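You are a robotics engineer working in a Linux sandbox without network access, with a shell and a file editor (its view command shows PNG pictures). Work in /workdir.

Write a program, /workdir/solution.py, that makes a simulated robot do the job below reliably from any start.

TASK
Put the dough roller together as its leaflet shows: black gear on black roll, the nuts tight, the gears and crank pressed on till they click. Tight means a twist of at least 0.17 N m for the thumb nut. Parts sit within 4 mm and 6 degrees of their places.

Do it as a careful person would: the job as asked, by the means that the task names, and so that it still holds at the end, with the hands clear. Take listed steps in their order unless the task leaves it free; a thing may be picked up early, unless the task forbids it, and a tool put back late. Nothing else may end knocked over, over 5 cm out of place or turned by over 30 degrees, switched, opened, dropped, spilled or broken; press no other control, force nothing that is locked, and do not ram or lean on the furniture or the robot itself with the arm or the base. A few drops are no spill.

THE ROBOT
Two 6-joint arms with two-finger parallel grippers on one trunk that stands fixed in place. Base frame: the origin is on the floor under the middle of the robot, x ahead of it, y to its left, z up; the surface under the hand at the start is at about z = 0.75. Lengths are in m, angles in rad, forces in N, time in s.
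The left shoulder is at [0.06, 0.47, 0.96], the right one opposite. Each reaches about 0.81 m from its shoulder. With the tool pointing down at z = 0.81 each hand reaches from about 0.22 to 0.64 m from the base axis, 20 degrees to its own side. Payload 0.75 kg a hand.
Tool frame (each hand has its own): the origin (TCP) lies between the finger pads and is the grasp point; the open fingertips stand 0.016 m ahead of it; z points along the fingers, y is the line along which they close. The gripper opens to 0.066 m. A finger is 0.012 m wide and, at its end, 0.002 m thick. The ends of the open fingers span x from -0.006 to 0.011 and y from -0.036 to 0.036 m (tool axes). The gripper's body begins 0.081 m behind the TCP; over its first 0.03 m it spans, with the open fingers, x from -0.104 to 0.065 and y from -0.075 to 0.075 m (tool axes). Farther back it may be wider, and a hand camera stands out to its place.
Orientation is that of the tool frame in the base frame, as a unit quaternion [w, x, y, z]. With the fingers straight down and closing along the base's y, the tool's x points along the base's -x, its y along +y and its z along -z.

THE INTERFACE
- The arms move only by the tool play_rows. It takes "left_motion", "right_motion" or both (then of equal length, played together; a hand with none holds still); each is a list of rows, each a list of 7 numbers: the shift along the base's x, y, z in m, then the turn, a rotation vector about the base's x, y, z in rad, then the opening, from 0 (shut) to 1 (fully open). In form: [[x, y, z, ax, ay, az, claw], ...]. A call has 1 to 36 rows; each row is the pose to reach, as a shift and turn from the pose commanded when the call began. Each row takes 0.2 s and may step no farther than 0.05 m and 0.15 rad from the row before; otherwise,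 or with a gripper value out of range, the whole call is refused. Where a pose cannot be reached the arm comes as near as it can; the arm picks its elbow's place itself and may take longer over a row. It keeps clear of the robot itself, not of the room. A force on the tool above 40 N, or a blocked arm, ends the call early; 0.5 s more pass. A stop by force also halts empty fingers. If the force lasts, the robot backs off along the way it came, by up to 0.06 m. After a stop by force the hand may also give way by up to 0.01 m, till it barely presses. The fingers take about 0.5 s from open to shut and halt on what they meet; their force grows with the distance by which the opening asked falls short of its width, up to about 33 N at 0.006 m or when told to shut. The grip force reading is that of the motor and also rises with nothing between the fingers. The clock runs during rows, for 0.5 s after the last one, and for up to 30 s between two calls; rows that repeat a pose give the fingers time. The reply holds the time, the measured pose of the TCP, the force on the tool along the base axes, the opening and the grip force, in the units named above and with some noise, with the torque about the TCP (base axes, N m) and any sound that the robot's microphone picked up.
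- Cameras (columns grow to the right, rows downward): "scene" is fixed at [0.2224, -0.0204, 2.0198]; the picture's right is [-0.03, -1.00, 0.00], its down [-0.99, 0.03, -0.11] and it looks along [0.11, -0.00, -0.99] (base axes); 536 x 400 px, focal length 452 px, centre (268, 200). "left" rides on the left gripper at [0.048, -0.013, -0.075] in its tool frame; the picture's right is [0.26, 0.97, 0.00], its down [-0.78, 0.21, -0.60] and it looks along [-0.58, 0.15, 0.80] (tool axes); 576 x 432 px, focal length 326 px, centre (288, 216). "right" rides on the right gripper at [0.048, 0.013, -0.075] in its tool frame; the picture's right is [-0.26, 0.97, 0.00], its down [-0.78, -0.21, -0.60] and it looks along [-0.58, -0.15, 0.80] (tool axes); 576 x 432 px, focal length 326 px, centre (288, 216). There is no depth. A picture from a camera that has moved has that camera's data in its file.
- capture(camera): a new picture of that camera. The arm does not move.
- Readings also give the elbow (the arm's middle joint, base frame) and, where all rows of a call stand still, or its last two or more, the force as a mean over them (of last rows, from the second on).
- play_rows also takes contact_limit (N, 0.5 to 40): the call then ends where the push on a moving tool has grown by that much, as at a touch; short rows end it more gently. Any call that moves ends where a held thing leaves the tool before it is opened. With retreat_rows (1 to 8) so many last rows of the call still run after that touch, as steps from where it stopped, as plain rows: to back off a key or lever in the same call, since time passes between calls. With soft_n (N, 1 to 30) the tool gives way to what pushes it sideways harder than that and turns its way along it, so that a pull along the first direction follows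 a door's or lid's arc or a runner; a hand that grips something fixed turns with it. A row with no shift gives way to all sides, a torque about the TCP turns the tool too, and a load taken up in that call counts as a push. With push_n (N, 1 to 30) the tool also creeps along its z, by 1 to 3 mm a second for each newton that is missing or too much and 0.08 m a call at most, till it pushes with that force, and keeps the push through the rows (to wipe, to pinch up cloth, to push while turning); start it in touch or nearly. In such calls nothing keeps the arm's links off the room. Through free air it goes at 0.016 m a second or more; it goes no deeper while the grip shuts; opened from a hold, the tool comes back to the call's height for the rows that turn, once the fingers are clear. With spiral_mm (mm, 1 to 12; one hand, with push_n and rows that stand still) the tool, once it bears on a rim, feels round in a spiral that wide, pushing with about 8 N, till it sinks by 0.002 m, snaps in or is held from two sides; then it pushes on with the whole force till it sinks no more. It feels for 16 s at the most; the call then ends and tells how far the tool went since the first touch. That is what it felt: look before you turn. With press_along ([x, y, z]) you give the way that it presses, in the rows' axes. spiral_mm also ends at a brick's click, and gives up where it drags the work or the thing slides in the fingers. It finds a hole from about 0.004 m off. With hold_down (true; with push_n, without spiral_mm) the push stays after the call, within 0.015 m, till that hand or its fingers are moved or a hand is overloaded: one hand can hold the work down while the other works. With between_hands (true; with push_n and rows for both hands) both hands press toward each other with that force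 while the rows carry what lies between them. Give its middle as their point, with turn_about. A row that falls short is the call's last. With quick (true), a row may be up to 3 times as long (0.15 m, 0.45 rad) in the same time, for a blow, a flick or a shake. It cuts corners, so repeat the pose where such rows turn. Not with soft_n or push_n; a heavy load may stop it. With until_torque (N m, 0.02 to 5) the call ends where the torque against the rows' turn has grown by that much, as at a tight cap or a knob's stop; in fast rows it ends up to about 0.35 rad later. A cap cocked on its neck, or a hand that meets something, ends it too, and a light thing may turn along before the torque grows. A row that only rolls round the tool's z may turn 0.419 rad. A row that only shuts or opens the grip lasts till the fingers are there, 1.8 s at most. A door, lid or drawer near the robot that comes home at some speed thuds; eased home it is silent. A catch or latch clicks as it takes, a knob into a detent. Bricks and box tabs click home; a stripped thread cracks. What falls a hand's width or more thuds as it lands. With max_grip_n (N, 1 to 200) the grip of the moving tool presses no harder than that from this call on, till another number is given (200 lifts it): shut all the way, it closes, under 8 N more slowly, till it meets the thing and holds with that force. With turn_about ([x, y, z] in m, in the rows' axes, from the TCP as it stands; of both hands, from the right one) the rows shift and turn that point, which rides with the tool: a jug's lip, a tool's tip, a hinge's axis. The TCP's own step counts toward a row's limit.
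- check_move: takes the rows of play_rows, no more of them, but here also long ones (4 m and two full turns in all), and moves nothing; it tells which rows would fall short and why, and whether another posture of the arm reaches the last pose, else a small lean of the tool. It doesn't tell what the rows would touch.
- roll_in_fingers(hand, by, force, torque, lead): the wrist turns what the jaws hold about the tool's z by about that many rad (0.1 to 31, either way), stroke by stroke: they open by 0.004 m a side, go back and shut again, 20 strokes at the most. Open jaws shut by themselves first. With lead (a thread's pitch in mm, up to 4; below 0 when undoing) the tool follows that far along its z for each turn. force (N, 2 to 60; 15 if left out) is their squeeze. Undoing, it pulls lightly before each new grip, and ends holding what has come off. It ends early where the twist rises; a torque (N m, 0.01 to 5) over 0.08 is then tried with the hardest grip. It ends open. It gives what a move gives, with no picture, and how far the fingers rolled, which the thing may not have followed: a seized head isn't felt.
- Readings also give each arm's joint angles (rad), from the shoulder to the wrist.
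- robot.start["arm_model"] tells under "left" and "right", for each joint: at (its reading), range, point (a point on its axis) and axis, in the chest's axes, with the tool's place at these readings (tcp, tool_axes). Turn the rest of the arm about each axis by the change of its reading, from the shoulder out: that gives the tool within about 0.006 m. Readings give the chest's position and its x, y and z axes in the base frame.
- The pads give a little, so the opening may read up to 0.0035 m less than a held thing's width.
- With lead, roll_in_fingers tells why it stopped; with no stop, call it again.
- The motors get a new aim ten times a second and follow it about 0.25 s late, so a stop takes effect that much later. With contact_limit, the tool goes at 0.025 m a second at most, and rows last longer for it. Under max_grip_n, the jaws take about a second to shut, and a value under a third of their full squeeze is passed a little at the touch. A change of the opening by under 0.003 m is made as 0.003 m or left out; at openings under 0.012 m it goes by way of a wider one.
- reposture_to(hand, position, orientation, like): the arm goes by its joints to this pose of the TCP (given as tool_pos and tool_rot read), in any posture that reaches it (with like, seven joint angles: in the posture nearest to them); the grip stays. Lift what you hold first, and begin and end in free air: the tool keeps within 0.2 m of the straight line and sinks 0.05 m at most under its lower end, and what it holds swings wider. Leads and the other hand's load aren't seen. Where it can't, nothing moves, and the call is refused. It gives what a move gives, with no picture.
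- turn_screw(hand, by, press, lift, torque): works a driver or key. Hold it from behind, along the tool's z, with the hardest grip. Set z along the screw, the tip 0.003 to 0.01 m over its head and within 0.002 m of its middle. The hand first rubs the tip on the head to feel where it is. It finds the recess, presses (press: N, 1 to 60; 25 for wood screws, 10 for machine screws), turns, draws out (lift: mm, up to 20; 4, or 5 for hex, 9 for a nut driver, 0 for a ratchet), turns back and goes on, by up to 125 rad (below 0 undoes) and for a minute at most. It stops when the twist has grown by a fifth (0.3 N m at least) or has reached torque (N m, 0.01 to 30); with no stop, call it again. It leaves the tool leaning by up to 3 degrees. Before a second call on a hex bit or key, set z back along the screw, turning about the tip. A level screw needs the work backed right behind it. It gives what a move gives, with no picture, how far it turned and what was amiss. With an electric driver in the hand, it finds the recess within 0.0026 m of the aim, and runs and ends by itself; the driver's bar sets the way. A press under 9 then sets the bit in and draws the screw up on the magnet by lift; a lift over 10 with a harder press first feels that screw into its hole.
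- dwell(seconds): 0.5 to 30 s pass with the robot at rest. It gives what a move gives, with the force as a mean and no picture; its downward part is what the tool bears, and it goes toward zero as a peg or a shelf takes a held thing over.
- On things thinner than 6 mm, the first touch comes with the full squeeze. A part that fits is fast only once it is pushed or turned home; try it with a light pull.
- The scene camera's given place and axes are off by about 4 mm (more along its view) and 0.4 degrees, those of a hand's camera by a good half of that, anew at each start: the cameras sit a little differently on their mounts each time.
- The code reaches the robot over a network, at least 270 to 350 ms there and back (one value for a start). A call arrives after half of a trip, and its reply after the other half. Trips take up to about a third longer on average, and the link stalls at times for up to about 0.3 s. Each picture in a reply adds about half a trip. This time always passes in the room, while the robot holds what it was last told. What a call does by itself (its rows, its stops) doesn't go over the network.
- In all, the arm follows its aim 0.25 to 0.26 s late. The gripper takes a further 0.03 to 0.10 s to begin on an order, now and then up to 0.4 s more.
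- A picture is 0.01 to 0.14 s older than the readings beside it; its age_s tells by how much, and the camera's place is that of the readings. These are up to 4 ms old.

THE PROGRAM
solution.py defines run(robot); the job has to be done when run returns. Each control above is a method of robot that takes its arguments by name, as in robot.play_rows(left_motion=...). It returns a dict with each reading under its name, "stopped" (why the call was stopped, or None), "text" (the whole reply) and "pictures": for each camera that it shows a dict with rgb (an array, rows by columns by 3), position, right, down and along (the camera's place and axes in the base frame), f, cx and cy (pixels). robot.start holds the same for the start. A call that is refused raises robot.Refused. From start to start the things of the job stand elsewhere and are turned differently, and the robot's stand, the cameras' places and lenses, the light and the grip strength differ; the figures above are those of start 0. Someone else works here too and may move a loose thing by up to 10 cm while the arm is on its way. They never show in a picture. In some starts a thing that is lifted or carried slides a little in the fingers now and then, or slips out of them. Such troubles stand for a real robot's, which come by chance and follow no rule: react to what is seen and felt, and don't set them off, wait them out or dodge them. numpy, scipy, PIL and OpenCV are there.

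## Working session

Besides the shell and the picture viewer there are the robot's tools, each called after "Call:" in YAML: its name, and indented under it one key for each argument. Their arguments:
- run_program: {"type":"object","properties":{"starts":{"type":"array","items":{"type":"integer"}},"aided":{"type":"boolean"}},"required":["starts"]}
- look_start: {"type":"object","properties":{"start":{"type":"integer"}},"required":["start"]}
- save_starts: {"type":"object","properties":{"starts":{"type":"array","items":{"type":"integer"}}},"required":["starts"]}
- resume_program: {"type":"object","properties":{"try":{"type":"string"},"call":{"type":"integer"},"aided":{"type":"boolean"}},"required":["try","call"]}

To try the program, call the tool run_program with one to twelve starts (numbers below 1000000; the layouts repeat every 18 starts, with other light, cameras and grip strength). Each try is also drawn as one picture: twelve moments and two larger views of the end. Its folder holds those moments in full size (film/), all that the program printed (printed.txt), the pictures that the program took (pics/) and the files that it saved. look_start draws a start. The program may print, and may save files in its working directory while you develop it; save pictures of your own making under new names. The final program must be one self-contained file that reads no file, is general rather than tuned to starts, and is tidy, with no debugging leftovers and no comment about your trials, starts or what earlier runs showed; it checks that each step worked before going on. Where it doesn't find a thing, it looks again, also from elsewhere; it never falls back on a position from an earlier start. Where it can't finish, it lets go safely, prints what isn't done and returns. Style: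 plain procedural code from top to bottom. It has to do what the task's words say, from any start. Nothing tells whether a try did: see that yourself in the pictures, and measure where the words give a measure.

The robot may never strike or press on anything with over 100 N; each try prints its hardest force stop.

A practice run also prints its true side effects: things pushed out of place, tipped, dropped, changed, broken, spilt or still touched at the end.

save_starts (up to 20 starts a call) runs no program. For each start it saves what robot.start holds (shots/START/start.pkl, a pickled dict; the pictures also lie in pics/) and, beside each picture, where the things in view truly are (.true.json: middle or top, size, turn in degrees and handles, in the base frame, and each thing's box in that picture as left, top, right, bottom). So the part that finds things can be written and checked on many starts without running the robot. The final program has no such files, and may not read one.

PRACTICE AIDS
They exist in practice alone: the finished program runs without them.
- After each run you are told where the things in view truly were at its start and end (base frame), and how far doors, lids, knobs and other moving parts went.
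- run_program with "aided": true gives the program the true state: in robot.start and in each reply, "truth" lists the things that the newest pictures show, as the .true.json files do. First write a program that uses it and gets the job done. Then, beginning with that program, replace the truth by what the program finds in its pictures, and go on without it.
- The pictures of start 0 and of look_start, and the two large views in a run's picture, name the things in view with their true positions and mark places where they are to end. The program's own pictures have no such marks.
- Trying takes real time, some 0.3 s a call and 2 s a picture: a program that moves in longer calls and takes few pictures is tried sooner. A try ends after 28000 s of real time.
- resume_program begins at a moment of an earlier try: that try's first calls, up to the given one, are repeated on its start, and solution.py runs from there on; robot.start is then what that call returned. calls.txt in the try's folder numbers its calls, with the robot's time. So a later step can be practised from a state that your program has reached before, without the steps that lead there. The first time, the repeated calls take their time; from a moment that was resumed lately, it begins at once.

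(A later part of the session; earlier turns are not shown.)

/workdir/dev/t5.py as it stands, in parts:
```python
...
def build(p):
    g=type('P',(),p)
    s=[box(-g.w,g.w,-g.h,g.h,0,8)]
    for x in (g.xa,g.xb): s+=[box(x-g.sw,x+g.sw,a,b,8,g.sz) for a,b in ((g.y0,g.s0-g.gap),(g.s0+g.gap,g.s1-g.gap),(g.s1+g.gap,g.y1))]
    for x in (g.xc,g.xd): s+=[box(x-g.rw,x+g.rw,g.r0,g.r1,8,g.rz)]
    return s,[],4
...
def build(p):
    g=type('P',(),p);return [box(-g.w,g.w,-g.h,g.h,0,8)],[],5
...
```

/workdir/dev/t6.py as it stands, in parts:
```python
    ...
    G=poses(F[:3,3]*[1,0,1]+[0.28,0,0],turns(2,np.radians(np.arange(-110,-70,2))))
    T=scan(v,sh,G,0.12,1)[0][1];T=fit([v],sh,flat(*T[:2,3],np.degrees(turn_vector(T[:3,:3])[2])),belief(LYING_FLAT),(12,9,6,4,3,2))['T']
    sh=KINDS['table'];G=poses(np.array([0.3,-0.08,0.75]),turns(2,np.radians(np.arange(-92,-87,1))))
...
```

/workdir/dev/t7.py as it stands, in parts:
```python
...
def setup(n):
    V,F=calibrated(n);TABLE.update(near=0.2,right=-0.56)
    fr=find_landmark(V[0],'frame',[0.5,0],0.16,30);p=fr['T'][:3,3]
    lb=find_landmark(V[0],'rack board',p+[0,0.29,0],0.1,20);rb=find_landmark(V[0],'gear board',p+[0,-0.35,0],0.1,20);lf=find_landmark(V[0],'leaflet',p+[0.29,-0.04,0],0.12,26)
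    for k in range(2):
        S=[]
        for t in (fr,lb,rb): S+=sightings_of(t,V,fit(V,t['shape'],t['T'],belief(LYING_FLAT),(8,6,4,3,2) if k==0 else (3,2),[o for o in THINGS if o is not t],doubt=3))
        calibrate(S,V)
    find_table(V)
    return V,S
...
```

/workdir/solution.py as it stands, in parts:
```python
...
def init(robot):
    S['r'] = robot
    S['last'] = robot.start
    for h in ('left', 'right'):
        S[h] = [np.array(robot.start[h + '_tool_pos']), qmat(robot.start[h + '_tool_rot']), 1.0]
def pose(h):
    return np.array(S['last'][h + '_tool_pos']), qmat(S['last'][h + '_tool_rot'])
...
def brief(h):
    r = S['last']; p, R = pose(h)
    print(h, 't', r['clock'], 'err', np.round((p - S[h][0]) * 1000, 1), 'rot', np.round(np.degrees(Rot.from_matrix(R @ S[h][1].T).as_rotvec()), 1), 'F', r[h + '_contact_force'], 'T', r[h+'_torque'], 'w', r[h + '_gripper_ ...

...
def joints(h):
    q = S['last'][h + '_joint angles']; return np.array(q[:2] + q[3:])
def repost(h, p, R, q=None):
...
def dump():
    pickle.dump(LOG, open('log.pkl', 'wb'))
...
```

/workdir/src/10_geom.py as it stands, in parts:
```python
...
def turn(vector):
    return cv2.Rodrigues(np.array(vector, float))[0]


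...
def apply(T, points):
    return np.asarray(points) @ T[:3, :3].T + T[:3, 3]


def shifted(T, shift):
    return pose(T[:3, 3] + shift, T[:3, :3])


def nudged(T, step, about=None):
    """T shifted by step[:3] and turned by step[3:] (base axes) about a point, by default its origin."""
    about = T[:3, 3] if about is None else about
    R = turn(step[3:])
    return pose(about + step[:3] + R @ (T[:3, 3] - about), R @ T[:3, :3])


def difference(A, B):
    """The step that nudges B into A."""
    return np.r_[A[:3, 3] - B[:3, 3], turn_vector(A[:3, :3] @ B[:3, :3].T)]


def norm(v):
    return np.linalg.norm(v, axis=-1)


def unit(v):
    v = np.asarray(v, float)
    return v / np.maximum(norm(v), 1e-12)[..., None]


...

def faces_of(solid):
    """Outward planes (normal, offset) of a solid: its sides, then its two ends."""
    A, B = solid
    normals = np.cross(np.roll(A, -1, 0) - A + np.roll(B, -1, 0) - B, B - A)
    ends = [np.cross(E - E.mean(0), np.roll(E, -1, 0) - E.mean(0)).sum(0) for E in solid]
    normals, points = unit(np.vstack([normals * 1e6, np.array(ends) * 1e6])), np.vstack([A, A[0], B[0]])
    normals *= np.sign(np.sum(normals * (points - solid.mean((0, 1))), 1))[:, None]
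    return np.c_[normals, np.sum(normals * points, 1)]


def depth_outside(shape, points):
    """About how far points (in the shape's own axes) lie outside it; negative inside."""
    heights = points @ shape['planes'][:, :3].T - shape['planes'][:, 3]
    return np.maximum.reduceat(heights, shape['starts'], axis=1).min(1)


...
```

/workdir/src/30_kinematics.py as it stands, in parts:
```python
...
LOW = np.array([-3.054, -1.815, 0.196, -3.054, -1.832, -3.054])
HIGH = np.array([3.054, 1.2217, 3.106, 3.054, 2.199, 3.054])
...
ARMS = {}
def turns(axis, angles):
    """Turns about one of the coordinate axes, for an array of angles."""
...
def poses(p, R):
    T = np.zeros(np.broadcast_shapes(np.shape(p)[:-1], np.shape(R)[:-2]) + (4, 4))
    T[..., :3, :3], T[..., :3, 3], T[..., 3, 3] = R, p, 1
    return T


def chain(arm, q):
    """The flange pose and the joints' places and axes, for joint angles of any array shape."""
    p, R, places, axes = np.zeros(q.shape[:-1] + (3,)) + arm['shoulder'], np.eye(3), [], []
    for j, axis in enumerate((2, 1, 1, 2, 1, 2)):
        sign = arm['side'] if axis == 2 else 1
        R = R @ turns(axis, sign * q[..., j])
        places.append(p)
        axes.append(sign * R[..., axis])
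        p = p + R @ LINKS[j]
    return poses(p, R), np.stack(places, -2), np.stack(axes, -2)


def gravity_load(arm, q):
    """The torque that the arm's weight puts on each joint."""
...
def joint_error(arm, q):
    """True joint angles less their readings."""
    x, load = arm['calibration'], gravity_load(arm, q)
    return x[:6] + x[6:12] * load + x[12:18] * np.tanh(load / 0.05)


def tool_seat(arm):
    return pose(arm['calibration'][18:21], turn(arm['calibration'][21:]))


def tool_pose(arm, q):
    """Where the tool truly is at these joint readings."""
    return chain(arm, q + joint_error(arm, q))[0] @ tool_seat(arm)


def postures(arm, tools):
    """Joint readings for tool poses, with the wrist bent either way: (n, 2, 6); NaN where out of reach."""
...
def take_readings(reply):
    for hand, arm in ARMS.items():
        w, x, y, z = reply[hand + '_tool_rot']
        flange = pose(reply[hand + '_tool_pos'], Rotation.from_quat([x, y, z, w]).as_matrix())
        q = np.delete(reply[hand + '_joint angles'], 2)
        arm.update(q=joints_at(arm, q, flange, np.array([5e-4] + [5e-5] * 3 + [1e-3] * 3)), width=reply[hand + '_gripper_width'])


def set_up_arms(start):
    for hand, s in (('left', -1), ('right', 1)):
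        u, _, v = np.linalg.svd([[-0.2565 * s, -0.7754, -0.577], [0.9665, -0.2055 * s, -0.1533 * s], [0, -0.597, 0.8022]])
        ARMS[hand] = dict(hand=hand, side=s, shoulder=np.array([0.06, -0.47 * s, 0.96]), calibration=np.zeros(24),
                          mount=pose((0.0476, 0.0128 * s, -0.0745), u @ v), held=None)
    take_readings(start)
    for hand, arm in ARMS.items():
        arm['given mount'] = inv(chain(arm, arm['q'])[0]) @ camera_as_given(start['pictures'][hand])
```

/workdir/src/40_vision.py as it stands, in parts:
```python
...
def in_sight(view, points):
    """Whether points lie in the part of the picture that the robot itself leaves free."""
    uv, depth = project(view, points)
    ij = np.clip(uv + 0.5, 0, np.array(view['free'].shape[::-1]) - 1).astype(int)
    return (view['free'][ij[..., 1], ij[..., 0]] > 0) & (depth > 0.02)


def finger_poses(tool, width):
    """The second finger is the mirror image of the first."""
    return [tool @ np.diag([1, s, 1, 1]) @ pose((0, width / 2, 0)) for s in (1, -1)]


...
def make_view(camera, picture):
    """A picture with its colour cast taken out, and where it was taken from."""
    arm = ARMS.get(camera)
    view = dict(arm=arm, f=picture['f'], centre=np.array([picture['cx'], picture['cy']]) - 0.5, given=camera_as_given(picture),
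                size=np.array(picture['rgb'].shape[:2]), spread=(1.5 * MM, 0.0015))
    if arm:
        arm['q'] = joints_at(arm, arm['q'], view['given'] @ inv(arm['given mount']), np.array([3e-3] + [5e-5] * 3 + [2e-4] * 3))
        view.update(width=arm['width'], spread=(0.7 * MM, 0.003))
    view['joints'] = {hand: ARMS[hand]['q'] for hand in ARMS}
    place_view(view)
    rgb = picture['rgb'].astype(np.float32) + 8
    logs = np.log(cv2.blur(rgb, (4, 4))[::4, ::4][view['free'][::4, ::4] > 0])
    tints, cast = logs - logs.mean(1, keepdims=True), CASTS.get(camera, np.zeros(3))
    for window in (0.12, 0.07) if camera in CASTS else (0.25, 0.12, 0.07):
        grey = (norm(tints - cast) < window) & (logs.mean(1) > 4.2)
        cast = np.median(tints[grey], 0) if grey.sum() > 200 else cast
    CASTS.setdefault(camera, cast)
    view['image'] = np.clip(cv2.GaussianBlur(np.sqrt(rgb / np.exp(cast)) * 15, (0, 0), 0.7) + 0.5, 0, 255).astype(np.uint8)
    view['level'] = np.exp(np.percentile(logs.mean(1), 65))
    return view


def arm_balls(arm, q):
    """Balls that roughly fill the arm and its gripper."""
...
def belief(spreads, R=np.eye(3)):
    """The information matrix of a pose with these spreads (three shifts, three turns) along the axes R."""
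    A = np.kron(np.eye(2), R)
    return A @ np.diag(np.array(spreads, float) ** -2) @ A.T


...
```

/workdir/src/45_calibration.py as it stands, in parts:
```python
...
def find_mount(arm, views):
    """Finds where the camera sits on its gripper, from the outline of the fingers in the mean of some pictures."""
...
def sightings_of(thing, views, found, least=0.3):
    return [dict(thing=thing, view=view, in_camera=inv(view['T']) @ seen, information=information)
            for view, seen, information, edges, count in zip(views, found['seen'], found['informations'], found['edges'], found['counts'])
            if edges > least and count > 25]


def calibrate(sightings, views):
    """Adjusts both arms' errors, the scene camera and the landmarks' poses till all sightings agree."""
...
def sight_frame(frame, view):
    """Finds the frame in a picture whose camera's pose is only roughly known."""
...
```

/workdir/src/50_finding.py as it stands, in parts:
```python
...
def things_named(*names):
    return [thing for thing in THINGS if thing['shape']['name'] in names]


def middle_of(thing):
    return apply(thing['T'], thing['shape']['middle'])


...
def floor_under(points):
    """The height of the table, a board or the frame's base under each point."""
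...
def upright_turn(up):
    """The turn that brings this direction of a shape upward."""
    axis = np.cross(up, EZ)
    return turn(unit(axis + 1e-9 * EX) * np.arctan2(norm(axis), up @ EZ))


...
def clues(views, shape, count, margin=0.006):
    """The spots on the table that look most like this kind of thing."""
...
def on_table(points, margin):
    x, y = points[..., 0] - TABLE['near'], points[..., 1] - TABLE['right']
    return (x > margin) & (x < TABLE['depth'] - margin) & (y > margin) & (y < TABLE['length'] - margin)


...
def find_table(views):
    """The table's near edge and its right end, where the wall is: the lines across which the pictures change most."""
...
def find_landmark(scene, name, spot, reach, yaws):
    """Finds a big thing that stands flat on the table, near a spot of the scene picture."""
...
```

View /workdir/pics/m.png

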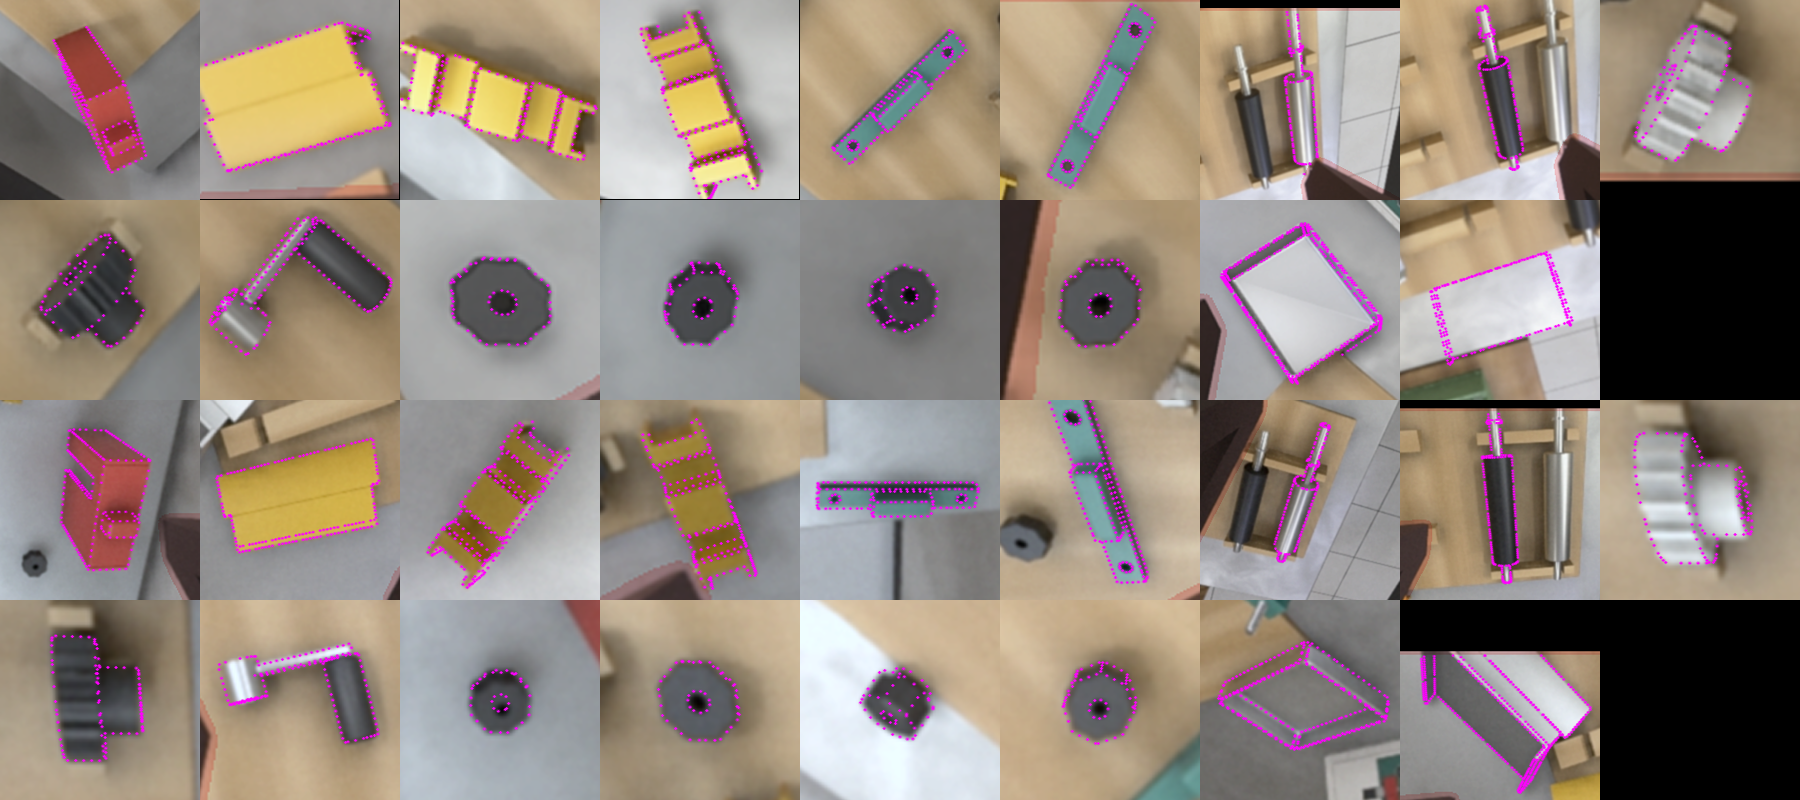

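```bash
cd /workdir
cat > src/55_clearance.py <<'E'


# ---------------------------------------------------------------- keeping clear of things

TIP = 0.0166
OPEN = 0.066
# A finger's section at some places along the tool's z: z, x from, x to, y from, y to (y counted from half the opening).
FINGER = np.array([(-81, -21, 21, 3, 24), (-58.1, -21, 21, 3, 24), (-58, -32, 28, 6, 30), (-45, -32, 28, 6, 30),
                   (-30, -20.9, 16.9, 5.4, 24.3), (16.6, -1.7, 8.1, 0, 1.64)]) * MM
BODY = np.array([[(-42, -75, -110), (25, 75, -81)], [(25, -36, -110), (66, 36, -72)], [(-104, -35, -152), (40, 35, -98)],
                 [(-34, -34, -215), (34, 34, -110)]]) * MM


def hand_points(width):
    """Points on the fingers (the first 48) and on the gripper's body, in tool axes."""
    fingers = [(x, s * (y + width / 2), row[0]) for row in FINGER[::-1] for s in (1, -1) for x in row[1:3] for y in row[3:]]
    shares = np.indices((3, 3, 2)).reshape(3, -1).T / (2, 2, 1)
    return np.vstack([fingers] + [low + shares * (high - low) for low, high in BODY])


def hand_gap(points, width):
    """About how far each point (tool axes) lies from the gripper. The body counts as a little bigger than it is."""
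    x, y, z = points[..., 0], np.abs(points[..., 1]) - width / 2, points[..., 2]
    x0, x1, y0, y1 = (np.interp(z, FINGER[:, 0], FINGER[:, k]) for k in range(1, 5))
    gap = np.maximum.reduce([0.93 * (x0 - x), 0.97 * (x - x1), y0 - y, 0.9 * (y - y1), z - TIP, FINGER[0, 0] - z])
    for low, high in BODY:
        gap = np.minimum(gap, np.maximum(low - points, points - high).max(-1) - 0.003)
    return gap


def room_gap(points):
    """How far points lie from the table, the boards, the wall, the leaflet and the robot's own platform."""
    gap = np.minimum.reduce([points[..., 2] - floor_under(points), points[..., 1] - TABLE['right'] - 0.002,
                             np.maximum(points[..., 0] - 0.19, points[..., 2] - 0.845)])
    for thing in things_named('leaflet'):
        gap = np.minimum(gap, depth_outside(thing['shape'], apply(inv(thing['T']), points).reshape(-1, 3)).reshape(gap.shape) - 0.012)
    return gap


def cloud_of(shape):
    """Points about 3 mm apart on a shape, without the flat top of a board."""
    if 'cloud' not in shape:
        points = np.vstack([shape['edge'], shape['skin']])
        points = points[points[:, 2] > {'rack board': 8.1 * MM, 'gear board': 8.1 * MM, 'frame': 11.6 * MM}.get(shape['name'], -1)]
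        shape['cloud'] = points[np.unique(np.floor(points / 0.003), axis=0, return_index=True)[1]]
    return shape['cloud']


def obstacles(*ignored):
    """Points on all things that stand or lie on the table."""
    return np.vstack([np.zeros((1, 3))] + [apply(thing['T'], cloud_of(thing['shape'])) for thing in THINGS if thing['state'] != 'held'
                                           and thing['shape']['name'] != 'leaflet' and all(thing is not other for other in ignored)])


def other_arm(arm):
    return ARMS['left' if arm['hand'] == 'right' else 'right']


def clearance(arm, qs, width, cloud, load=None, alone=False):
    """The least gap at each posture between the arm and all else. load is (shape, its pose in tool axes)."""
    qs = np.reshape(qs, (-1, 6))
    true, outline = qs + joint_error(arm, qs), hand_points(width)
    tools = chain(arm, true)[0] @ tool_seat(arm)
    placed = outline @ np.swapaxes(tools[:, :3, :3], 1, 2) + tools[:, None, :3, 3]
    gaps = (room_gap(placed) + np.r_[[0.001] * 8, [0] * 40, [-0.004] * 72]).min(1)
    balls, radii = arm_balls(arm, true)
    gaps = np.minimum(gaps, (room_gap(balls[:, 3:14]) - radii[3:14]).min(1))
    own = np.c_[norm(placed[..., :2] - arm['shoulder'][:2]).ravel() - 0.11, placed[..., 2].ravel() - 1.02].max(1)
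    gaps = np.minimum(gaps, own.reshape(len(qs), -1).min(1))
    if not alone:
        other = other_arm(arm)
        theirs = arm_balls(other, other['q'] + joint_error(other, other['q']))[0]
        gaps = np.minimum(gaps, (norm(balls[:, :, None] - theirs) - radii - radii[:, None]).min((1, 2)))
    for k, (tool, points) in enumerate(zip(tools, placed)):
        near = cloud[np.all((cloud > points.min(0) - 0.03) & (cloud < points.max(0) + 0.03), 1)]
        gaps[k] = min(gaps[k], hand_gap(apply(inv(tool), near), width).min(initial=0.03))
        if load:
            shape, T = load[0], tool @ load[1]
            corners = apply(T, shape['corners'])
            near = cloud[np.all((cloud > corners.min(0) - 0.03) & (cloud < corners.max(0) + 0.03), 1)][::3]
            gaps[k] = min(gaps[k], room_gap(corners).min(), depth_outside(shape, apply(inv(T), near)).min(initial=0.03))
    return gaps


def joint_line(a, b, step=0.06):
    return a + np.linspace(0, 1, int(np.abs((b - a) * (1, 1, 1, 0.6, 0.6, 0.4)).max() / step) + 2)[:, None] * (b - a)


def route(arm, goal, width):
    """Corners of a way through free air, by joints, from where the arm is to the goal; None if there is none."""
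    cloud, start, load = obstacles(), arm['q'], arm['held'] and (arm['held']['shape'], arm['held']['in hand'])
    ends = clearance(arm, [start, goal], width, cloud, load) - 0.002

    def is_free(a, b):
        qs = joint_line(a, b)
        needed = np.minimum(0.022, np.min(ends + 0.04 * norm((qs[:, None] - [start, goal])[..., :5]), 1))
        return all(np.all(clearance(arm, qs[k::4], width, cloud, load) > needed[k::4]) for k in (2, 0, 1, 3) if k < len(qs))
    if is_free(start, goal):
        return [goal]
    rng = np.random.default_rng(0)
    raised = np.array([0, -1, 0.3, 0, 0.3, 0])
    for amount in (0.15, 0.3, 0.5):
        for corners in ([(start + goal) / 2 + amount * raised], [start + amount * raised, goal + amount * raised]):
            corners = list(np.clip(corners, LOW + 0.15, HIGH - 0.08)) + [goal]
            if all(is_free(a, b) for a, b in zip([start] + corners, corners)):
                return corners
    trees = [[start]], [[goal]]
    for attempt in range(150):
        mine, theirs = trees[attempt % 2], trees[1 - attempt % 2]
        branch = mine[rng.integers(len(mine))]
        corner = np.clip(branch[-1] + rng.uniform(0, 0.4) * raised + rng.normal(0, rng.uniform(0.05, 0.5), 6), LOW + 0.15, HIGH - 0.08)
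        if is_free(branch[-1], corner):
            mine.append(branch + [corner])
            for other in sorted(theirs, key=lambda b: norm(b[-1] - corner))[:2]:
                if is_free(corner, other[-1]):
                    way = mine[-1] + other[::-1]
                    return (way[::-1] if attempt % 2 else way)[1:]
    return None
E
cat > src/60_moving.py <<'E'


# ---------------------------------------------------------------- moving the arms
# The joints sag under load and stick within a band of friction. Each move aims past its goal by both, and ends with the
# aim back in the middle of the band, so that the arm stays put. What is still missing is learnt as it goes.

SAG = np.array([0, 3.5, 2.2, 12.6, 3.9, 3.4]) * 1e-3
BAND = np.array([2.6, 11, 4, 2.3, 2.6, 2.2]) * 1e-3
BAND_PER_LOAD = np.array([0, 1.23, 0.72, 0.6, 1.5, 0]) * 1e-3
LINK = {}


class Setback(Exception):
    """Something did not go as planned; the step is to be tried again."""


def call(control, **arguments):
    reply = getattr(LINK['robot'], control)(**arguments)
    take_readings(reply)
    return reply


def look(camera):
    return make_view(camera, LINK['robot'].capture(camera=camera)['pictures'][camera])


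def tool_of(arm):
    return tool_pose(arm, arm['q'])


def resting_aim(arm, q):
    return q - SAG * gravity_load(arm, q) + arm['trim'].mean(0)


def reposture(arm, aim):
    """Sends the arm by its joints, which also makes its commanded pose known."""
    T = chain(arm, aim)[0]
    x, y, z, w = Rotation.from_matrix(T[:3, :3]).as_quat().tolist()
    arm['aim'] = None
    try:
        reply = call('reposture_to', hand=arm['hand'], position=T[:3, 3].tolist(), orientation=[w, x, y, z], like=np.insert(aim, 2, 0).tolist())
    except LINK['robot'].Refused as refusal:
        raise Setback(f'posture refused: {refusal}')
    if reply['stopped']:
        raise Setback(f"stopped: {reply['stopped']}")
    arm['aim'] = aim


def play(aims, **options):
    """Plays lists of joint aims, one list of equal length for each hand that is to move."""
    for hand in aims:
        if ARMS[hand]['aim'] is None:
            reposture(ARMS[hand], resting_aim(ARMS[hand], ARMS[hand]['q']))
    hands = list(aims)
    both = np.stack([np.vstack([ARMS[hand]['aim'], aims[hand]]) for hand in hands], 1)
    flanges = np.stack([chain(ARMS[hand], both[:, k])[0] for k, hand in enumerate(hands)], 1)
    rows = []
    for k in range(1, len(both)):
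        steps = np.array([difference(a, b) for a, b in zip(flanges[k], flanges[k - 1])])
        pieces = int(max(norm(steps[:, :3]).max() / 0.045, norm(steps[:, 3:]).max() / 0.14)) + 1
        rows += list(np.linspace(both[k - 1], both[k], pieces + 1)[1:])
    for first in range(0, len(rows), 36):
        motions = {}
        for k, hand in enumerate(hands):
            arm, part = ARMS[hand], np.array(rows[first:first + 36])[:, k]
            origin = chain(arm, arm['aim'])[0]
            motions[hand + '_motion'] = [difference(T, origin).tolist() + [arm['claw']] for T in chain(arm, part)[0]]
            arm['aim'] = part[-1]
        reply = call('play_rows', **motions, **options)
        if reply['stopped'] or 'short' in reply['text']:
            for hand in hands:
                ARMS[hand]['aim'] = None
            break
    return reply


def aims_along(arm, qs, hold=2, rest=True):
    """The aims that take the joints through these angles, and the way that each joint goes last."""
    qs = np.reshape(qs, (-1, 6))
    steps = np.diff(np.vstack([arm['q'], qs]), axis=0)
    ways = np.clip(steps * np.sqrt(len(qs)) / 0.0008, -1, 1)
    band = BAND + BAND_PER_LOAD * np.abs(gravity_load(arm, qs)) + (arm['trim'][1] - arm['trim'][0]) / 2
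    aims = resting_aim(arm, qs) + 0.9 * ways * band
    return np.vstack([aims] + [aims[-1]] * hold + [resting_aim(arm, qs[-1])] * rest), ways[-1]


def follow(arm, qs, learning=0.0, hold=2, **options):
    """Moves through some postures, one a row."""
    aims, ways = aims_along(arm, qs, hold)
    reply = play({arm['hand']: aims}, **options)
    if reply['stopped']:
        raise Setback(f"stopped: {reply['stopped']}")
    missing = np.clip(np.reshape(qs, (-1, 6))[-1] - arm['q'], -0.008, 0.008)
    arm['trim'] = np.clip(arm['trim'] + learning * missing * np.array([np.clip(-ways, 0, 1), np.clip(ways, 0, 1)]) ** 2, -0.02, 0.02)
    return reply


def nearest_posture(arm, tool, like):
    options = postures(arm, tool)[0]
    distances = np.nan_to_num(np.abs(options - like).max(1), nan=9)
    if distances.min() > 0.9:
        raise Setback('out of reach')
    return options[distances.argmin()]


def straight(arm, tool, step, start=None):
    """Postures along the straight way to a tool pose."""
    q = arm['q'] if start is None else start
    origin = tool_pose(arm, q)
    change, qs = difference(tool, origin), []
    count = int(max(norm(change[:3]), 0.15 * norm(change[3:])) / step) + 1
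    for share in np.arange(1, count + 1) / count:
        q = nearest_posture(arm, nudged(origin, change * share), q)
        qs.append(q)
    return np.array(qs)


def miss(arm, tool):
    gap = difference(tool, tool_of(arm))
    return max(norm(gap[:3]), 0.08 * norm(gap[3:]))


def glide(arm, tool, step=0.012, within=None):
    """Moves the tool straight through free air and, if asked, corrects till it is within so much of the pose."""
    follow(arm, straight(arm, tool, step), 0.4)
    for _ in range(5):
        if within is None or miss(arm, tool) < within:
            break
        follow(arm, straight(arm, tool, step), 0.7)


def travel(arm, goal):
    """Takes the arm through free air to a posture."""
    corners = route(arm, goal, max(arm['width'], arm['claw'] * OPEN))
    if corners is None:
        raise Setback('no free way')
    arm['trim'] *= 0.7
    qs = np.vstack([joint_line(a, b, 0.02)[1:] for a, b in zip([arm['q']] + corners, corners)])
    tools = chain(arm, np.vstack([arm['q'], qs]))[0]
    lengths = np.maximum.reduce([norm(np.diff(tools[:, :3, 3], axis=0)) / 0.036, np.abs(np.diff(np.vstack([arm['q'], qs]), axis=0)).max(1) / 0.14,
                                 np.linalg.norm(np.diff(tools[:, :3, :3], axis=0), axis=(1, 2)) / 0.18])
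    progress = np.cumsum(lengths / np.clip(np.minimum(np.cumsum(lengths), np.cumsum(lengths[::-1])[::-1]) / 2 + 0.3, 0, 1))
    qs = qs[np.unique(np.r_[np.searchsorted(progress, np.arange(1, progress[-1])), len(qs) - 1])]
    stretched = np.abs(qs[:, 4]) < 0.2
    for part in np.split(np.arange(len(qs)), np.flatnonzero(np.diff(stretched)) + 1):
        if stretched[part[0]]:
            reposture(arm, resting_aim(arm, qs[min(part[-1] + 1, len(qs) - 1)]))
        else:
            follow(arm, qs[part], hold=1)


def set_fingers(arm, width, rows=1):
    arm['claw'] = float(np.clip(width / OPEN, 0, 1))
    return play({arm['hand']: [resting_aim(arm, arm['q']) if arm['aim'] is None else arm['aim']] * rows})


def parking_posture(arm):
    return postures(arm, pose((0.24, -0.44 * arm['side'], 1.1), np.diag([-1.0, 1, -1])))[0, 0]


def park(arm):
    if np.abs(arm['q'] - parking_posture(arm)).max() > 0.2:
        travel(arm, parking_posture(arm))
E
cat > src/65_survey.py <<'E'


# ---------------------------------------------------------------- looking round

RNG = np.random.default_rng(1)
SPOT_IN_PICTURE = unit([0, -0.25, 1])


def viewpoints(arm, targets, distances, steepness, margin, tries=600, lowest=0):
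    """Random postures in which the hand's camera looks at one of the targets from free air."""
    azimuth, elevation = RNG.uniform(0, 2 * np.pi, tries), np.radians(RNG.uniform(*steepness, tries))
    R = turns(2, azimuth) @ turns(1, np.pi / 2 + elevation) @ turns(2, RNG.uniform(0, 2 * np.pi, tries))
    eyes = np.reshape(targets, (-1, 3))[RNG.integers(np.size(targets) // 3, size=tries)] - R[:, :, 2] * RNG.uniform(*distances, (tries, 1))
    tools = poses(eyes, R @ upright_turn(SPOT_IN_PICTURE)) @ inv(arm['mount'])
    qs = postures(arm, tools[(tools[:, 2, :] @ np.c_[hand_points(OPEN), np.ones(120)].T).min(1) > lowest]).reshape(-1, 6)
    qs = qs[(np.abs(qs[:, 4]) > 0.3) & (np.abs(qs[:, 3]) < 1.9) & (qs[:, 2] > 0.45)][:tries // 4]
    return qs[clearance(arm, qs, OPEN, obstacles()[::4]) > margin] if len(qs) else qs


def joint_distance(qs, q):
    return norm((qs - q) * (2, 2, 1.5, 1, 1.5, 0.6))


def visit(arm, qs):
    """Takes a picture from each posture that can be reached, the nearest first."""
    views, qs = [], list(qs)
    park(other_arm(arm))
    while qs:
        try:
            travel(arm, qs.pop(int(joint_distance(np.array(qs), arm['q']).argmin())))
            views.append(look(arm['hand']))
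        except Setback:
            pass
    return views


def sharpness_over(view, cells):
    rays = view['T'][:3, 3] - cells
    return in_sight(view, cells) * np.minimum(0.36 / norm(rays), 1) ** 2 * unit(rays)[:, 2] ** 2


def sweep(arm, cells, wanted, count):
    """Pictures that between them show these cells of the table; wanted tells how much each cell still needs."""
    qs = viewpoints(arm, cells, (0.3, 0.42), (55, 90), 0.025, 1500, 0.93)
    if not len(qs):
        return []
    covers = np.array([sharpness_over(dict(arm['sample view'], T=T), cells) for T in tool_pose(arm, qs) @ arm['mount']])
    chosen = []
    for _ in range(count):
        best = np.argmax(covers @ wanted)
        chosen.append(qs[best])
        wanted *= 1 - 0.75 * covers[best]
        covers[joint_distance(qs, qs[best]) < 0.6] = 0
    return visit(arm, chosen)


def table_cells():
    cells = MAP[::8, ::8].reshape(-1, 3).astype(float)
    return cells[on_table(cells, 0) & (cells[:, 0] < TABLE['near'] + 0.53) & (cells[:, 1] < TABLE['right'] + 1.13)]


def survey():
    """Finds the frame and what stands round it, calibrates both arms on them and returns pictures of the whole table."""
    for arm in ARMS.values():
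        reposture(arm, resting_aim(arm, arm['q']) - (0, 0.15, 0, 0, 0, 0))
        reposture(arm, resting_aim(arm, parking_posture(arm)))
    scene = look('scene')
    TABLE.update(right=-0.75)
    frame = find_landmark(scene, 'frame', clues([scene], KINDS['frame'], 1, 0.07)[0], 0.06, 36)
    for name, offset, reach in (('rack board', (0, 0.29, 0), 0.11), ('gear board', (0, -0.35, 0), 0.11), ('leaflet', (0.29, -0.04, 0), 0.12)):
        find_landmark(scene, name, frame['T'][:3, 3] + offset, reach, 26)
    TABLE.update(right=-0.56)
    views = [scene]
    sightings = sightings_of(frame, views, fit(views, frame['shape'], frame['T'], belief(LYING_FLAT), (3, 2), doubt=3))
    for arm in ARMS.values():
        qs = viewpoints(arm, middle_of(frame), (0.27, 0.36), (42, 90), 0.05, 2000, 0.96)
        chosen = [qs[joint_distance(qs, arm['q']).argmin()]]
        while len(chosen) < 6:
            chosen.append(qs[np.min([joint_distance(qs, q) for q in chosen], 0).argmax()])
        seen = visit(arm, chosen)
        find_mount(arm, seen)
        arm['sample view'] = dict(seen[0], image=None, joints=dict(seen[0]['joints']))
        sightings += [sighting for view in seen for sighting in sight_frame(frame, view)]
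        views += seen
    calibrate(sightings, views)
    find_table(views)
    cells = table_cells()
    wanted = np.prod([1 - 0.5 * sharpness_over(view, cells) for view in views], 0)
    for arm, count in ((ARMS['right'], 7), (ARMS['left'], 4)):
        views += sweep(arm, cells, wanted, count)
    for reaches in ((8, 6, 4, 3, 2), (3, 2)):
        sightings = []
        for thing in things_named('frame', 'rack board', 'gear board'):
            others = [other for other in THINGS if other is not thing]
            sightings += sightings_of(thing, views, fit(views, thing['shape'], thing['T'], belief(LYING_FLAT), reaches, others, 3))
        calibrate(sightings, views)
    find_table(views)
    return views
E
python3 - <<'E'
s=open('/workdir/src/30_kinematics.py').read()
s=s.replace("mount=pose((0.0476, 0.0128 * s, -0.0745), u @ v), held=None)","mount=pose((0.0476, 0.0128 * s, -0.0745), u @ v), held=None, aim=None, claw=1.0, trim=np.zeros((2, 6)))")
open('/workdir/src/30_kinematics.py','w').write(s)
E
cat > dev/hooks.py <<'E'


# ======== dev hooks
import pickle, time, traceback, sys
np.set_printoptions(precision=2, suppress=True, linewidth=170)
LOGF = open('log.pkl', 'wb'); TR = open('trace.txt', 'w', buffering=1); NOW = dict(clock=0, calls=0, pics=0, read=None, truth=None)
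def note(*a): print(f"[{NOW['calls']} {NOW['clock']:.0f}s cpu{time.process_time():.0f} p{NOW['pics']}]", *a, file=TR)
def keep(**d): pickle.dump(d, LOGF); LOGF.flush()
def state():
    return dict(arms={h: {k: v for k, v in a.items() if k not in ('held', 'sample view')} for h, a in ARMS.items()}, scene=SCENE_CALIBRATION.copy(), table=dict(TABLE), casts=dict(CASTS),
                things=[dict({k: v for k, v in t.items() if k not in ('shape', 'views')}, name=t['shape']['name']) for t in THINGS], held={h: [t is a['held'] for t in THINGS] for h, a in ARMS.items()})
class Spy:
    def __init__(s, r): s.r = r; s.Refused = r.Refused; s.start = r.start; NOW['read'] = r.start
    def __getattr__(s, name):
        def f(**kw):
            NOW['calls'] += 1
            try: r = getattr(s.r, name)(**kw)
            except s.Refused as e: note('REFUSED', name, e); raise
            if r.get('truth'): NOW['truth'] = r['truth']
            if name == 'capture':
                p = dict(r['pictures'][kw['camera']]); p['rgb'] = cv2.imencode('.png', p['rgb'])[1]
                keep(cam=kw['camera'], pic=p, read={k: v for k, v in NOW['read'].items() if k not in ('pictures', 'arm_model', 'truth')}, truth=r.get('truth'), state=state(), call=NOW['calls'], where=[f.name for f in traceback.extract_stack()[-7:-1]])
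                NOW['pics'] += 1
            else:
                NOW['read'] = r; NOW['clock'] = r['clock']
                extra = [l for l in r['text'].split('\n') if not l.startswith(('left_', 'right_', 'clock', 'chest')) and l.strip()]
                if r['stopped'] or extra != NOW.get('extra') or name not in ('play_rows', 'reposture_to'): note(name, r['stopped'], ' | '.join(extra)[:400])
                NOW['extra'] = extra
            return r
        return f
def begin(robot):
    LINK['robot'] = Spy(robot); set_up_arms(robot.start)
E
cat > dev/x1.py <<'E'
def run(robot):
    begin(robot)
    views = survey()
    keep(cam='state', state=state())
    print('survey', NOW['clock'], len(views), TABLE, round(time.process_time()))
    rec = []
    fr = things_named('frame')[0]
    for h, arm in ARMS.items():
        park(other_arm(arm))
        for k in range(3):
            T = pose((RNG.uniform(0.35, 0.46), -arm['side'] * RNG.uniform(0.07, 0.2), 0.96), turn(EZ * RNG.uniform(-1.5, 1.5)) @ np.diag([-1., 1, -1]))
            travel(arm, postures(arm, T)[0, 0]); out = [miss(arm, T)]
            for shift in ((0, 0, 0), (0, 0, -0.03), (0, 0, -0.005), (0.002, 0.001, 0), (0, -0.001, 0), (0, 0, -0.01), (0, 0, 0.02)):
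                T = shifted(T, shift); row = []
                for i in range(4):
                    q0 = arm['q']; qs = straight(arm, T, 0.012); follow(arm, qs, 0.7 if i else 0.4); row.append(miss(arm, T) * 1000)
                    rec.append((h, q0, qs[-1], arm['q'], arm['trim'].copy(), gravity_load(arm, arm['q'])))
                    if row[-1] < 0.3: break
                out.append(np.round(row, 1))
            call('dwell', seconds=3); note(h, *out, 'after dwell', miss(arm, T) * 1000)
    pickle.dump(rec, open('rec.pkl', 'wb'))
E
cat > build.sh <<'E'
#!/bin/bash
# ./build.sh [dev script]  -> solution.py
cd /workdir; if [ -n "$1" ]; then cat src/*.py dev/hooks.py "$@" > solution.py; else cat src/*.py > solution.py; fi; python3 -m py_compile solution.py && wc -l solution.py
E
chmod +x build.sh; ./build.sh dev/x1.py
```

```text
1431 solution.py
```

Call:
run_program:
  starts: [9,12]
  aided: true

```text
start 9: the program crashed; ended at 7 s after 5 calls; force stops 0; side effects: none; picture: runs/012_start9/film.png
truly, at the start (base frame, m): roller frame middle [0.504, -0.018, 0.807], turned -95.0 degrees; flour catcher middle [0.681, -0.084, 0.759], turned 106.0 degrees; finger guard middle [0.671, 0.073, 0.752], turned 37.0 degrees; feed chute middle [0.691, 0.279, 0.769], turned -121.0 degrees; bearing block middle [0.366, -0.484, 0.771], turned -37.0 degrees; clamp bar middle [0.371, -0.324, 0.768], turned -4.0 degrees; bearing block middle [0.36, -0.144, 0.763], turned 147.0 degrees; clamp bar middle [0.425, -0.4, 0.768], turned -90.0 degrees; drive roll middle [0.387, 0.31, 0.779], turned 172.0 degrees; idler roll middle [0.45, 0.316, 0.779], turned 172.0 degrees; gear cover middle [0.571, -0.525, 0.814], turned -163.0 degrees; thumb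 nut middle [0.475, -0.294, 0.766], turned -80.0 degrees; thumb nut middle [0.757, -0.427, 0.758], turned 11.0 degrees; thumb nut middle [0.419, -0.334, 0.766], turned 20.0 degrees; thumb nut middle [0.674, -0.378, 0.761], turned -29.0 degrees; white roll gear middle [0.495, -0.46, 0.775], turned 180.0 degrees
truly, at the end (base frame, m): roller frame middle [0.504, -0.018, 0.807], turned -95.0 degrees; flour catcher middle [0.681, -0.084, 0.759], turned 106.0 degrees; finger guard middle [0.671, 0.073, 0.752], turned 37.0 degrees; feed chute middle [0.691, 0.279, 0.769], turned -121.0 degrees; bearing block middle [0.366, -0.484, 0.771], turned -37.0 degrees; clamp bar middle [0.371, -0.324, 0.768], turned -4.0 degrees; bearing block middle [0.36, -0.144, 0.763], turned 147.0 degrees; clamp bar middle [0.425, -0.4, 0.768], turned -90.0 degrees; drive roll middle [0.387, 0.31, 0.779], turned 172.0 degrees; idler roll middle [0.45, 0.316, 0.779], turned 172.0 degrees; gear cover middle [0.571, -0.525, 0.814], turned -163.0 degrees; thumb nut middle [0.475, -0.294, 0.766], turned -80.0 degrees; thumb nut middle [0.757, -0.427, 0.758], turned 11.0 degrees; thumb nut middle [0.419, -0.334, 0.766], turned 20.0 degrees; thumb nut middle [0.674, -0.378, 0.761], turned -29.0 degrees; white roll gear middle [0.495, -0.46, 0.775], turned 180.0 degrees
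Traceback (most recent call last):
  File "solution.py", line 1413, in run
    views = survey()
  File "solution.py", line 1357, in survey
    chosen = [qs[joint_distance(qs, arm['q']).argmin()]]
                 ~~~~~~~~~~~~~~~~~~~~~~~~~~~~~~~~~~~^^
ValueError: attempt to get argmin of an empty sequence

start 12: the program crashed; ended at 7 s after 5 calls; force stops 0; side effects: none; picture: runs/012_start12/film.png
truly, at the start (base frame, m): roller frame middle [0.548, 0.035, 0.807], turned -85.0 degrees; flour catcher middle [0.631, -0.186, 0.767], turned -58.0 degrees; finger guard middle [0.73, 0.306, 0.752], turned 88.0 degrees; feed chute middle [0.706, 0.173, 0.769], turned 60.0 degrees; bearing block middle [0.4, -0.057, 0.763], turned 22.0 degrees; clamp bar middle [0.41, -0.244, 0.768], turned -166.0 degrees; bearing block middle [0.442, -0.523, 0.767], turned -153.0 degrees; clamp bar middle [0.483, -0.345, 0.768], turned -90.0 degrees; drive roll middle [0.411, 0.321, 0.779], turned 178.0 degrees; idler roll middle [0.473, 0.333, 0.779], turned 178.0 degrees; gear cover middle [0.801, -0.405, 0.806], turned 131.0 degrees; thumb nut middle [0.603, -0.577, 0.758], turned -108.0 degrees; thumb nut middle [0.443, -0.435, 0.766], turned -88.0 degrees; thumb nut middle [0.621, -0.494, 0.766], turned -18.0 degrees; thumb nut middle [0.682, -0.392, 0.766], turned -180.0 degrees; white roll gear middle [0.553, -0.405, 0.775], turned 180.0 degrees
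truly, at the end (base frame, m): roller frame middle [0.548, 0.035, 0.807], turned -85.0 degrees; flour catcher middle [0.631, -0.186, 0.767], turned -58.0 degrees; finger guard middle [0.73, 0.306, 0.752], turned 88.0 degrees; feed chute middle [0.706, 0.173, 0.769], turned 60.0 degrees; bearing block middle [0.4, -0.057, 0.763], turned 22.0 degrees; clamp bar middle [0.41, -0.244, 0.768], turned -166.0 degrees; bearing block middle [0.442, -0.523, 0.767], turned -153.0 degrees; clamp bar middle [0.483, -0.345, 0.768], turned -90.0 degrees; drive roll middle [0.411, 0.321, 0.779], turned 178.0 degrees; idler roll middle [0.473, 0.333, 0.779], turned 178.0 degrees; gear cover middle [0.801, -0.405, 0.806], turned 131.0 degrees; thumb nut middle [0.603, -0.577, 0.758], turned -108.0 degrees; thumb nut middle [0.443, -0.435, 0.766], turned -88.0 degrees; thumb nut middle [0.621, -0.494, 0.766], turned -18.0 degrees; thumb nut middle [0.682, -0.392, 0.766], turned -180.0 degrees; white roll gear middle [0.553, -0.405, 0.775], turned 180.0 degrees
Traceback (most recent call last):
  File "solution.py", line 1413, in run
    views = survey()
  File "solution.py", line 1357, in survey
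    chosen = [qs[joint_distance(qs, arm['q']).argmin()]]
                 ~~~~~~~~~~~~~~~~~~~~~~~~~~~~~~~~~~~^^
ValueError: attempt to get argmin of an empty sequence
```

```bash
cd /workdir; sed -i 's/(42, 90), 0.05, 2000, 0.96)/(42, 90), 0.028, 2000, 0.96)/' src/65_survey.py
python3 - <<'E'
s=open('/workdir/dev/hooks.py').read()
s+='''def run(robot):
    begin(robot)
    try: experiment(robot)
    except BaseException: note(traceback.format_exc()); print('EXC', traceback.format_exc().split('\\n')[-2][:150])
    keep(cam='state', state=state())
'''
open('/workdir/dev/hooks.py','w').write(s)
s=open('/workdir/dev/x1.py').read().replace("def run(robot):\n    begin(robot)\n","def experiment(robot):\n")
open('/workdir/dev/x1.py','w').write(s)
E
cat > dev/mock.py <<'E'
# kinematics-only mock with a flat-shaded renderer: catches plain code errors offline.  usage: mock.py N(things of run 11)
import sys,os,pickle,runpy,numpy as np,cv2
from scipy.spatial.transform import Rotation
os.makedirs('/tmp/mock',exist_ok=True);os.chdir('/tmp/mock')
G={};exec(compile(open('/workdir/solution.py').read(),'solution.py','exec'),G);globals().update({k:G[k] for k in('chain','pose','inv','apply','nudged','postures','KINDS','unit','norm','faces_of','box','finger_poses','turn')})
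n=int(sys.argv[1]);START=pickle.load(open(f'/workdir/shots/{n}/start.pkl','rb'))
W=[dict(name=a,T=T) for a,T in pickle.load(open(f'/workdir/dev/things{n}.pkl','rb'))]
COL=dict(teal=(60,150,130),red=(190,50,45),yellow=(220,175,30),wood=(200,160,105),black=(45,45,48),steel=(200,200,205),white=(240,240,238))
G['set_up_arms'](START);A={h:dict(a,calibration=np.zeros(24),w=0.066) for h,a in G['ARMS'].items()}
near=min(apply(w['T'],KINDS[w['name']]['corners'])[:,0].min() for w in W if 'board' in w['name'])-0.035
def render(T,f,size):
    S=2;im=np.full((size[0]*S,size[1]*S,3),100,np.uint8);F=[]
    items=[(box(near*1000,near*1000+800,-690 if n in(4,5) else -640,560,725,750),(150,150,150),-2)]
    for w in W:
        sh=KINDS[w['name']]
        for k,s in enumerate(sh['solids']):
            d=norm(sh['skin']-s.mean((0,1)));c=sh['colour'][np.argmin(np.abs(G['depth_outside'](dict(planes=faces_of(s),starts=[0]),sh['skin'])))]
            items.append((apply(w['T'],s),COL[c],-1 if k==0 and w['name'] in('frame','rack board','gear board') else 0))
    for a in A.values():
        for M in finger_poses(chain(a,a['q'])[0],a['w']): items.append((apply(M,KINDS['finger']['solids'][0]),(30,30,30),0))
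    for s,c,lay in items:
        m=s.shape[1];pl=faces_of(s)
        for P,p in zip([np.array([s[0,i],s[0,(i+1)%m],s[1,(i+1)%m],s[1,i]]) for i in range(m)]+[s[0],s[1]],pl):
            if p[:3]@T[:3,3]>p[3]:
                C=apply(inv(T),P);o=[]
                for a,b in zip(C,np.roll(C,-1,0)):
                    if a[2]>.005:o.append(a)
                    if (a[2]>.005)!=(b[2]>.005):o.append(a+(b-a)*(.005-a[2])/(b[2]-a[2]))
                if len(o)>2: C=np.array(o);F.append((lay,-norm(C.mean(0)),(C[:,:2]/C[:,2:]*f+np.array(size[::-1])/2)*S-0.5,np.array(c)*(0.65+0.35*p[:3]@unit([.4,.25,1]))))
    for _,_,uv,c in sorted(F,key=lambda x:x[:2]): cv2.fillConvexPoly(im,np.clip(uv*4,-1e6,1e6).round().astype(np.int32),c.tolist(),cv2.LINE_8,2)
    return cv2.resize(im,size[::-1],interpolation=cv2.INTER_AREA)
class Robot:
    class Refused(Exception): pass
    start=START;clock=0
    def reply(s):
        r=dict(clock=round(s.clock,1),stopped=None,text='')
        for h,a in A.items():
            T=chain(a,a['q'])[0];x,y,z,w=Rotation.from_matrix(T[:3,:3]).as_quat()
            r.update({h+'_tool_pos':T[:3,3].tolist(),h+'_tool_rot':[w,x,y,z],h+'_joint angles':np.insert(a['q'],2,0).tolist(),h+'_gripper_width':a['w']})
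        return r
    def go(s,a,T,like):
        q=postures(a,T)[0];d=np.nan_to_num(np.abs(q-like).max(1),nan=9)
        if d.min()>8: print('mock: unreachable');return
        a['cmd']=T;a['qc']=q[d.argmin()];g=G['gravity_load'](a,a['qc']);c=a['qc']+G['SAG']*g;b=G['BAND']+G['BAND_PER_LOAD']*abs(g);a['q']=np.clip(a['q'],c-b,c+b)
    def reposture_to(s,hand,position,orientation,like):
        w,x,y,z=orientation;s.go(A[hand],pose(position,Rotation.from_quat([x,y,z,w]).as_matrix()),np.delete(like,2));s.clock+=3;return s.reply()
    def play_rows(s,**kw):
        for h,a in A.items():
            if h+'_motion' in kw:
                R=np.array(kw[h+'_motion']);d=np.diff(np.vstack([np.zeros(7),R]),axis=0);assert len(R)<=36 and norm(d[:,:3]).max()<=.05
                assert max(norm(G['turn_vector'](turn(x[3:6])@turn(y[3:6]).T)) for x,y in zip(R,np.vstack([np.zeros(7),R])))<=.15
                T=a['cmd']
                for r in R: s.go(a,nudged(T,r[:6]),a['qc'])
                a['w']=R[-1,6]*0.066
        s.clock+=0.85+0.2*len(R);return s.reply()
    def dwell(s,seconds): s.clock+=seconds;return s.reply()
    def capture(s,camera):
        p=dict(START['pictures'][camera]);T=G['camera_as_given'](p)
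        if camera in A: a=A[camera];T=chain(a,a['q'])[0]@a['given mount'];p.update(position=T[:3,3],right=T[:3,0],down=T[:3,1],along=T[:3,2]);T=chain(a,a['q'])[0]@a['mount']
        p['rgb']=render(T,p['f'],p['rgb'].shape[:2]);cv2.imwrite('/tmp/mock/last.png',p['rgb'][...,::-1]);return dict(pictures={camera:p})
G['run'](Robot());print(open('trace.txt').read()[-int(sys.argv[2]) if len(sys.argv)>2 else -1500:])
E
./build.sh dev/x1.py; time python3 dev/mock.py 1
```

```text
1435 solution.py
mock: unreachable
mock: unreachable
mock: unreachable
mock: unreachable
mock: unreachable
mock: unreachable
mock: unreachable
mock: unreachable
survey 175.3 24 {'near': np.float64(0.34200000000000014), 'right': np.float64(-0.6399999999999999), 'depth': 0.8, 'length': 1.2} 16
[1 3s cpu2 p0] reposture_to None 
[78 210s cpu16 p24] dwell None 
[78 210s cpu16 p24] left 0.0006151080667617473 [0.6 0.3 0.2] [0.3 0.3 0.3 0.3] [0.2] [0.2] [0.1] [0.1] [0.6 0.4 0.1] after dwell 0.14363286706159129
[90 233s cpu16 p24] dwell None 
[90 233s cpu16 p24] left 0.0002555624708709573 [0.3] [0.3] [0.2] [0.1] [0.1] [0.1] [0.3 0.3 0.3 0.3] after dwell 0.3108308415427183
[102 257s cpu16 p24] dwell None 
[102 257s cpu16 p24] left 0.0002689280980066753 [0.3] [0.3 0.3 0.3 0.3] [0.] [0.2] [0.1] [0.] [0.2] after dwell 0.24455983581030907
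[121 295s cpu16 p24] dwell None 
[121 295s cpu16 p24] right 0.0007493129664689847 [0.7 0.4 0.3 0.3] [0.3 0.3 0.3 0.3] [0.3] [0.2] [0.8 0.6 0.3 0.3] [0.1] [0.2] after dwell 0.16894100710160137
[136 326s cpu17 p24] dwell None 
[136 326s cpu17 p24] right 0.0005367536313385179 [0.5 0.3 0.3 0.3] [0.1] [0.1] [0.1] [0.3 0.3 0.3 0.3] [0.1] [0.2] after dwell 0.1627961810946384
[145 344s cpu17 p24] dwell None 
[145 344s cpu17 p24] right 4.780040696061652e-05 [0.] [0.3] [0.2] [0.1] [0.1] [0.1] [0.2] after dwell 0.16402433139749492

real	0m12.462s
user	0m16.506s
sys	0m0.234s
```

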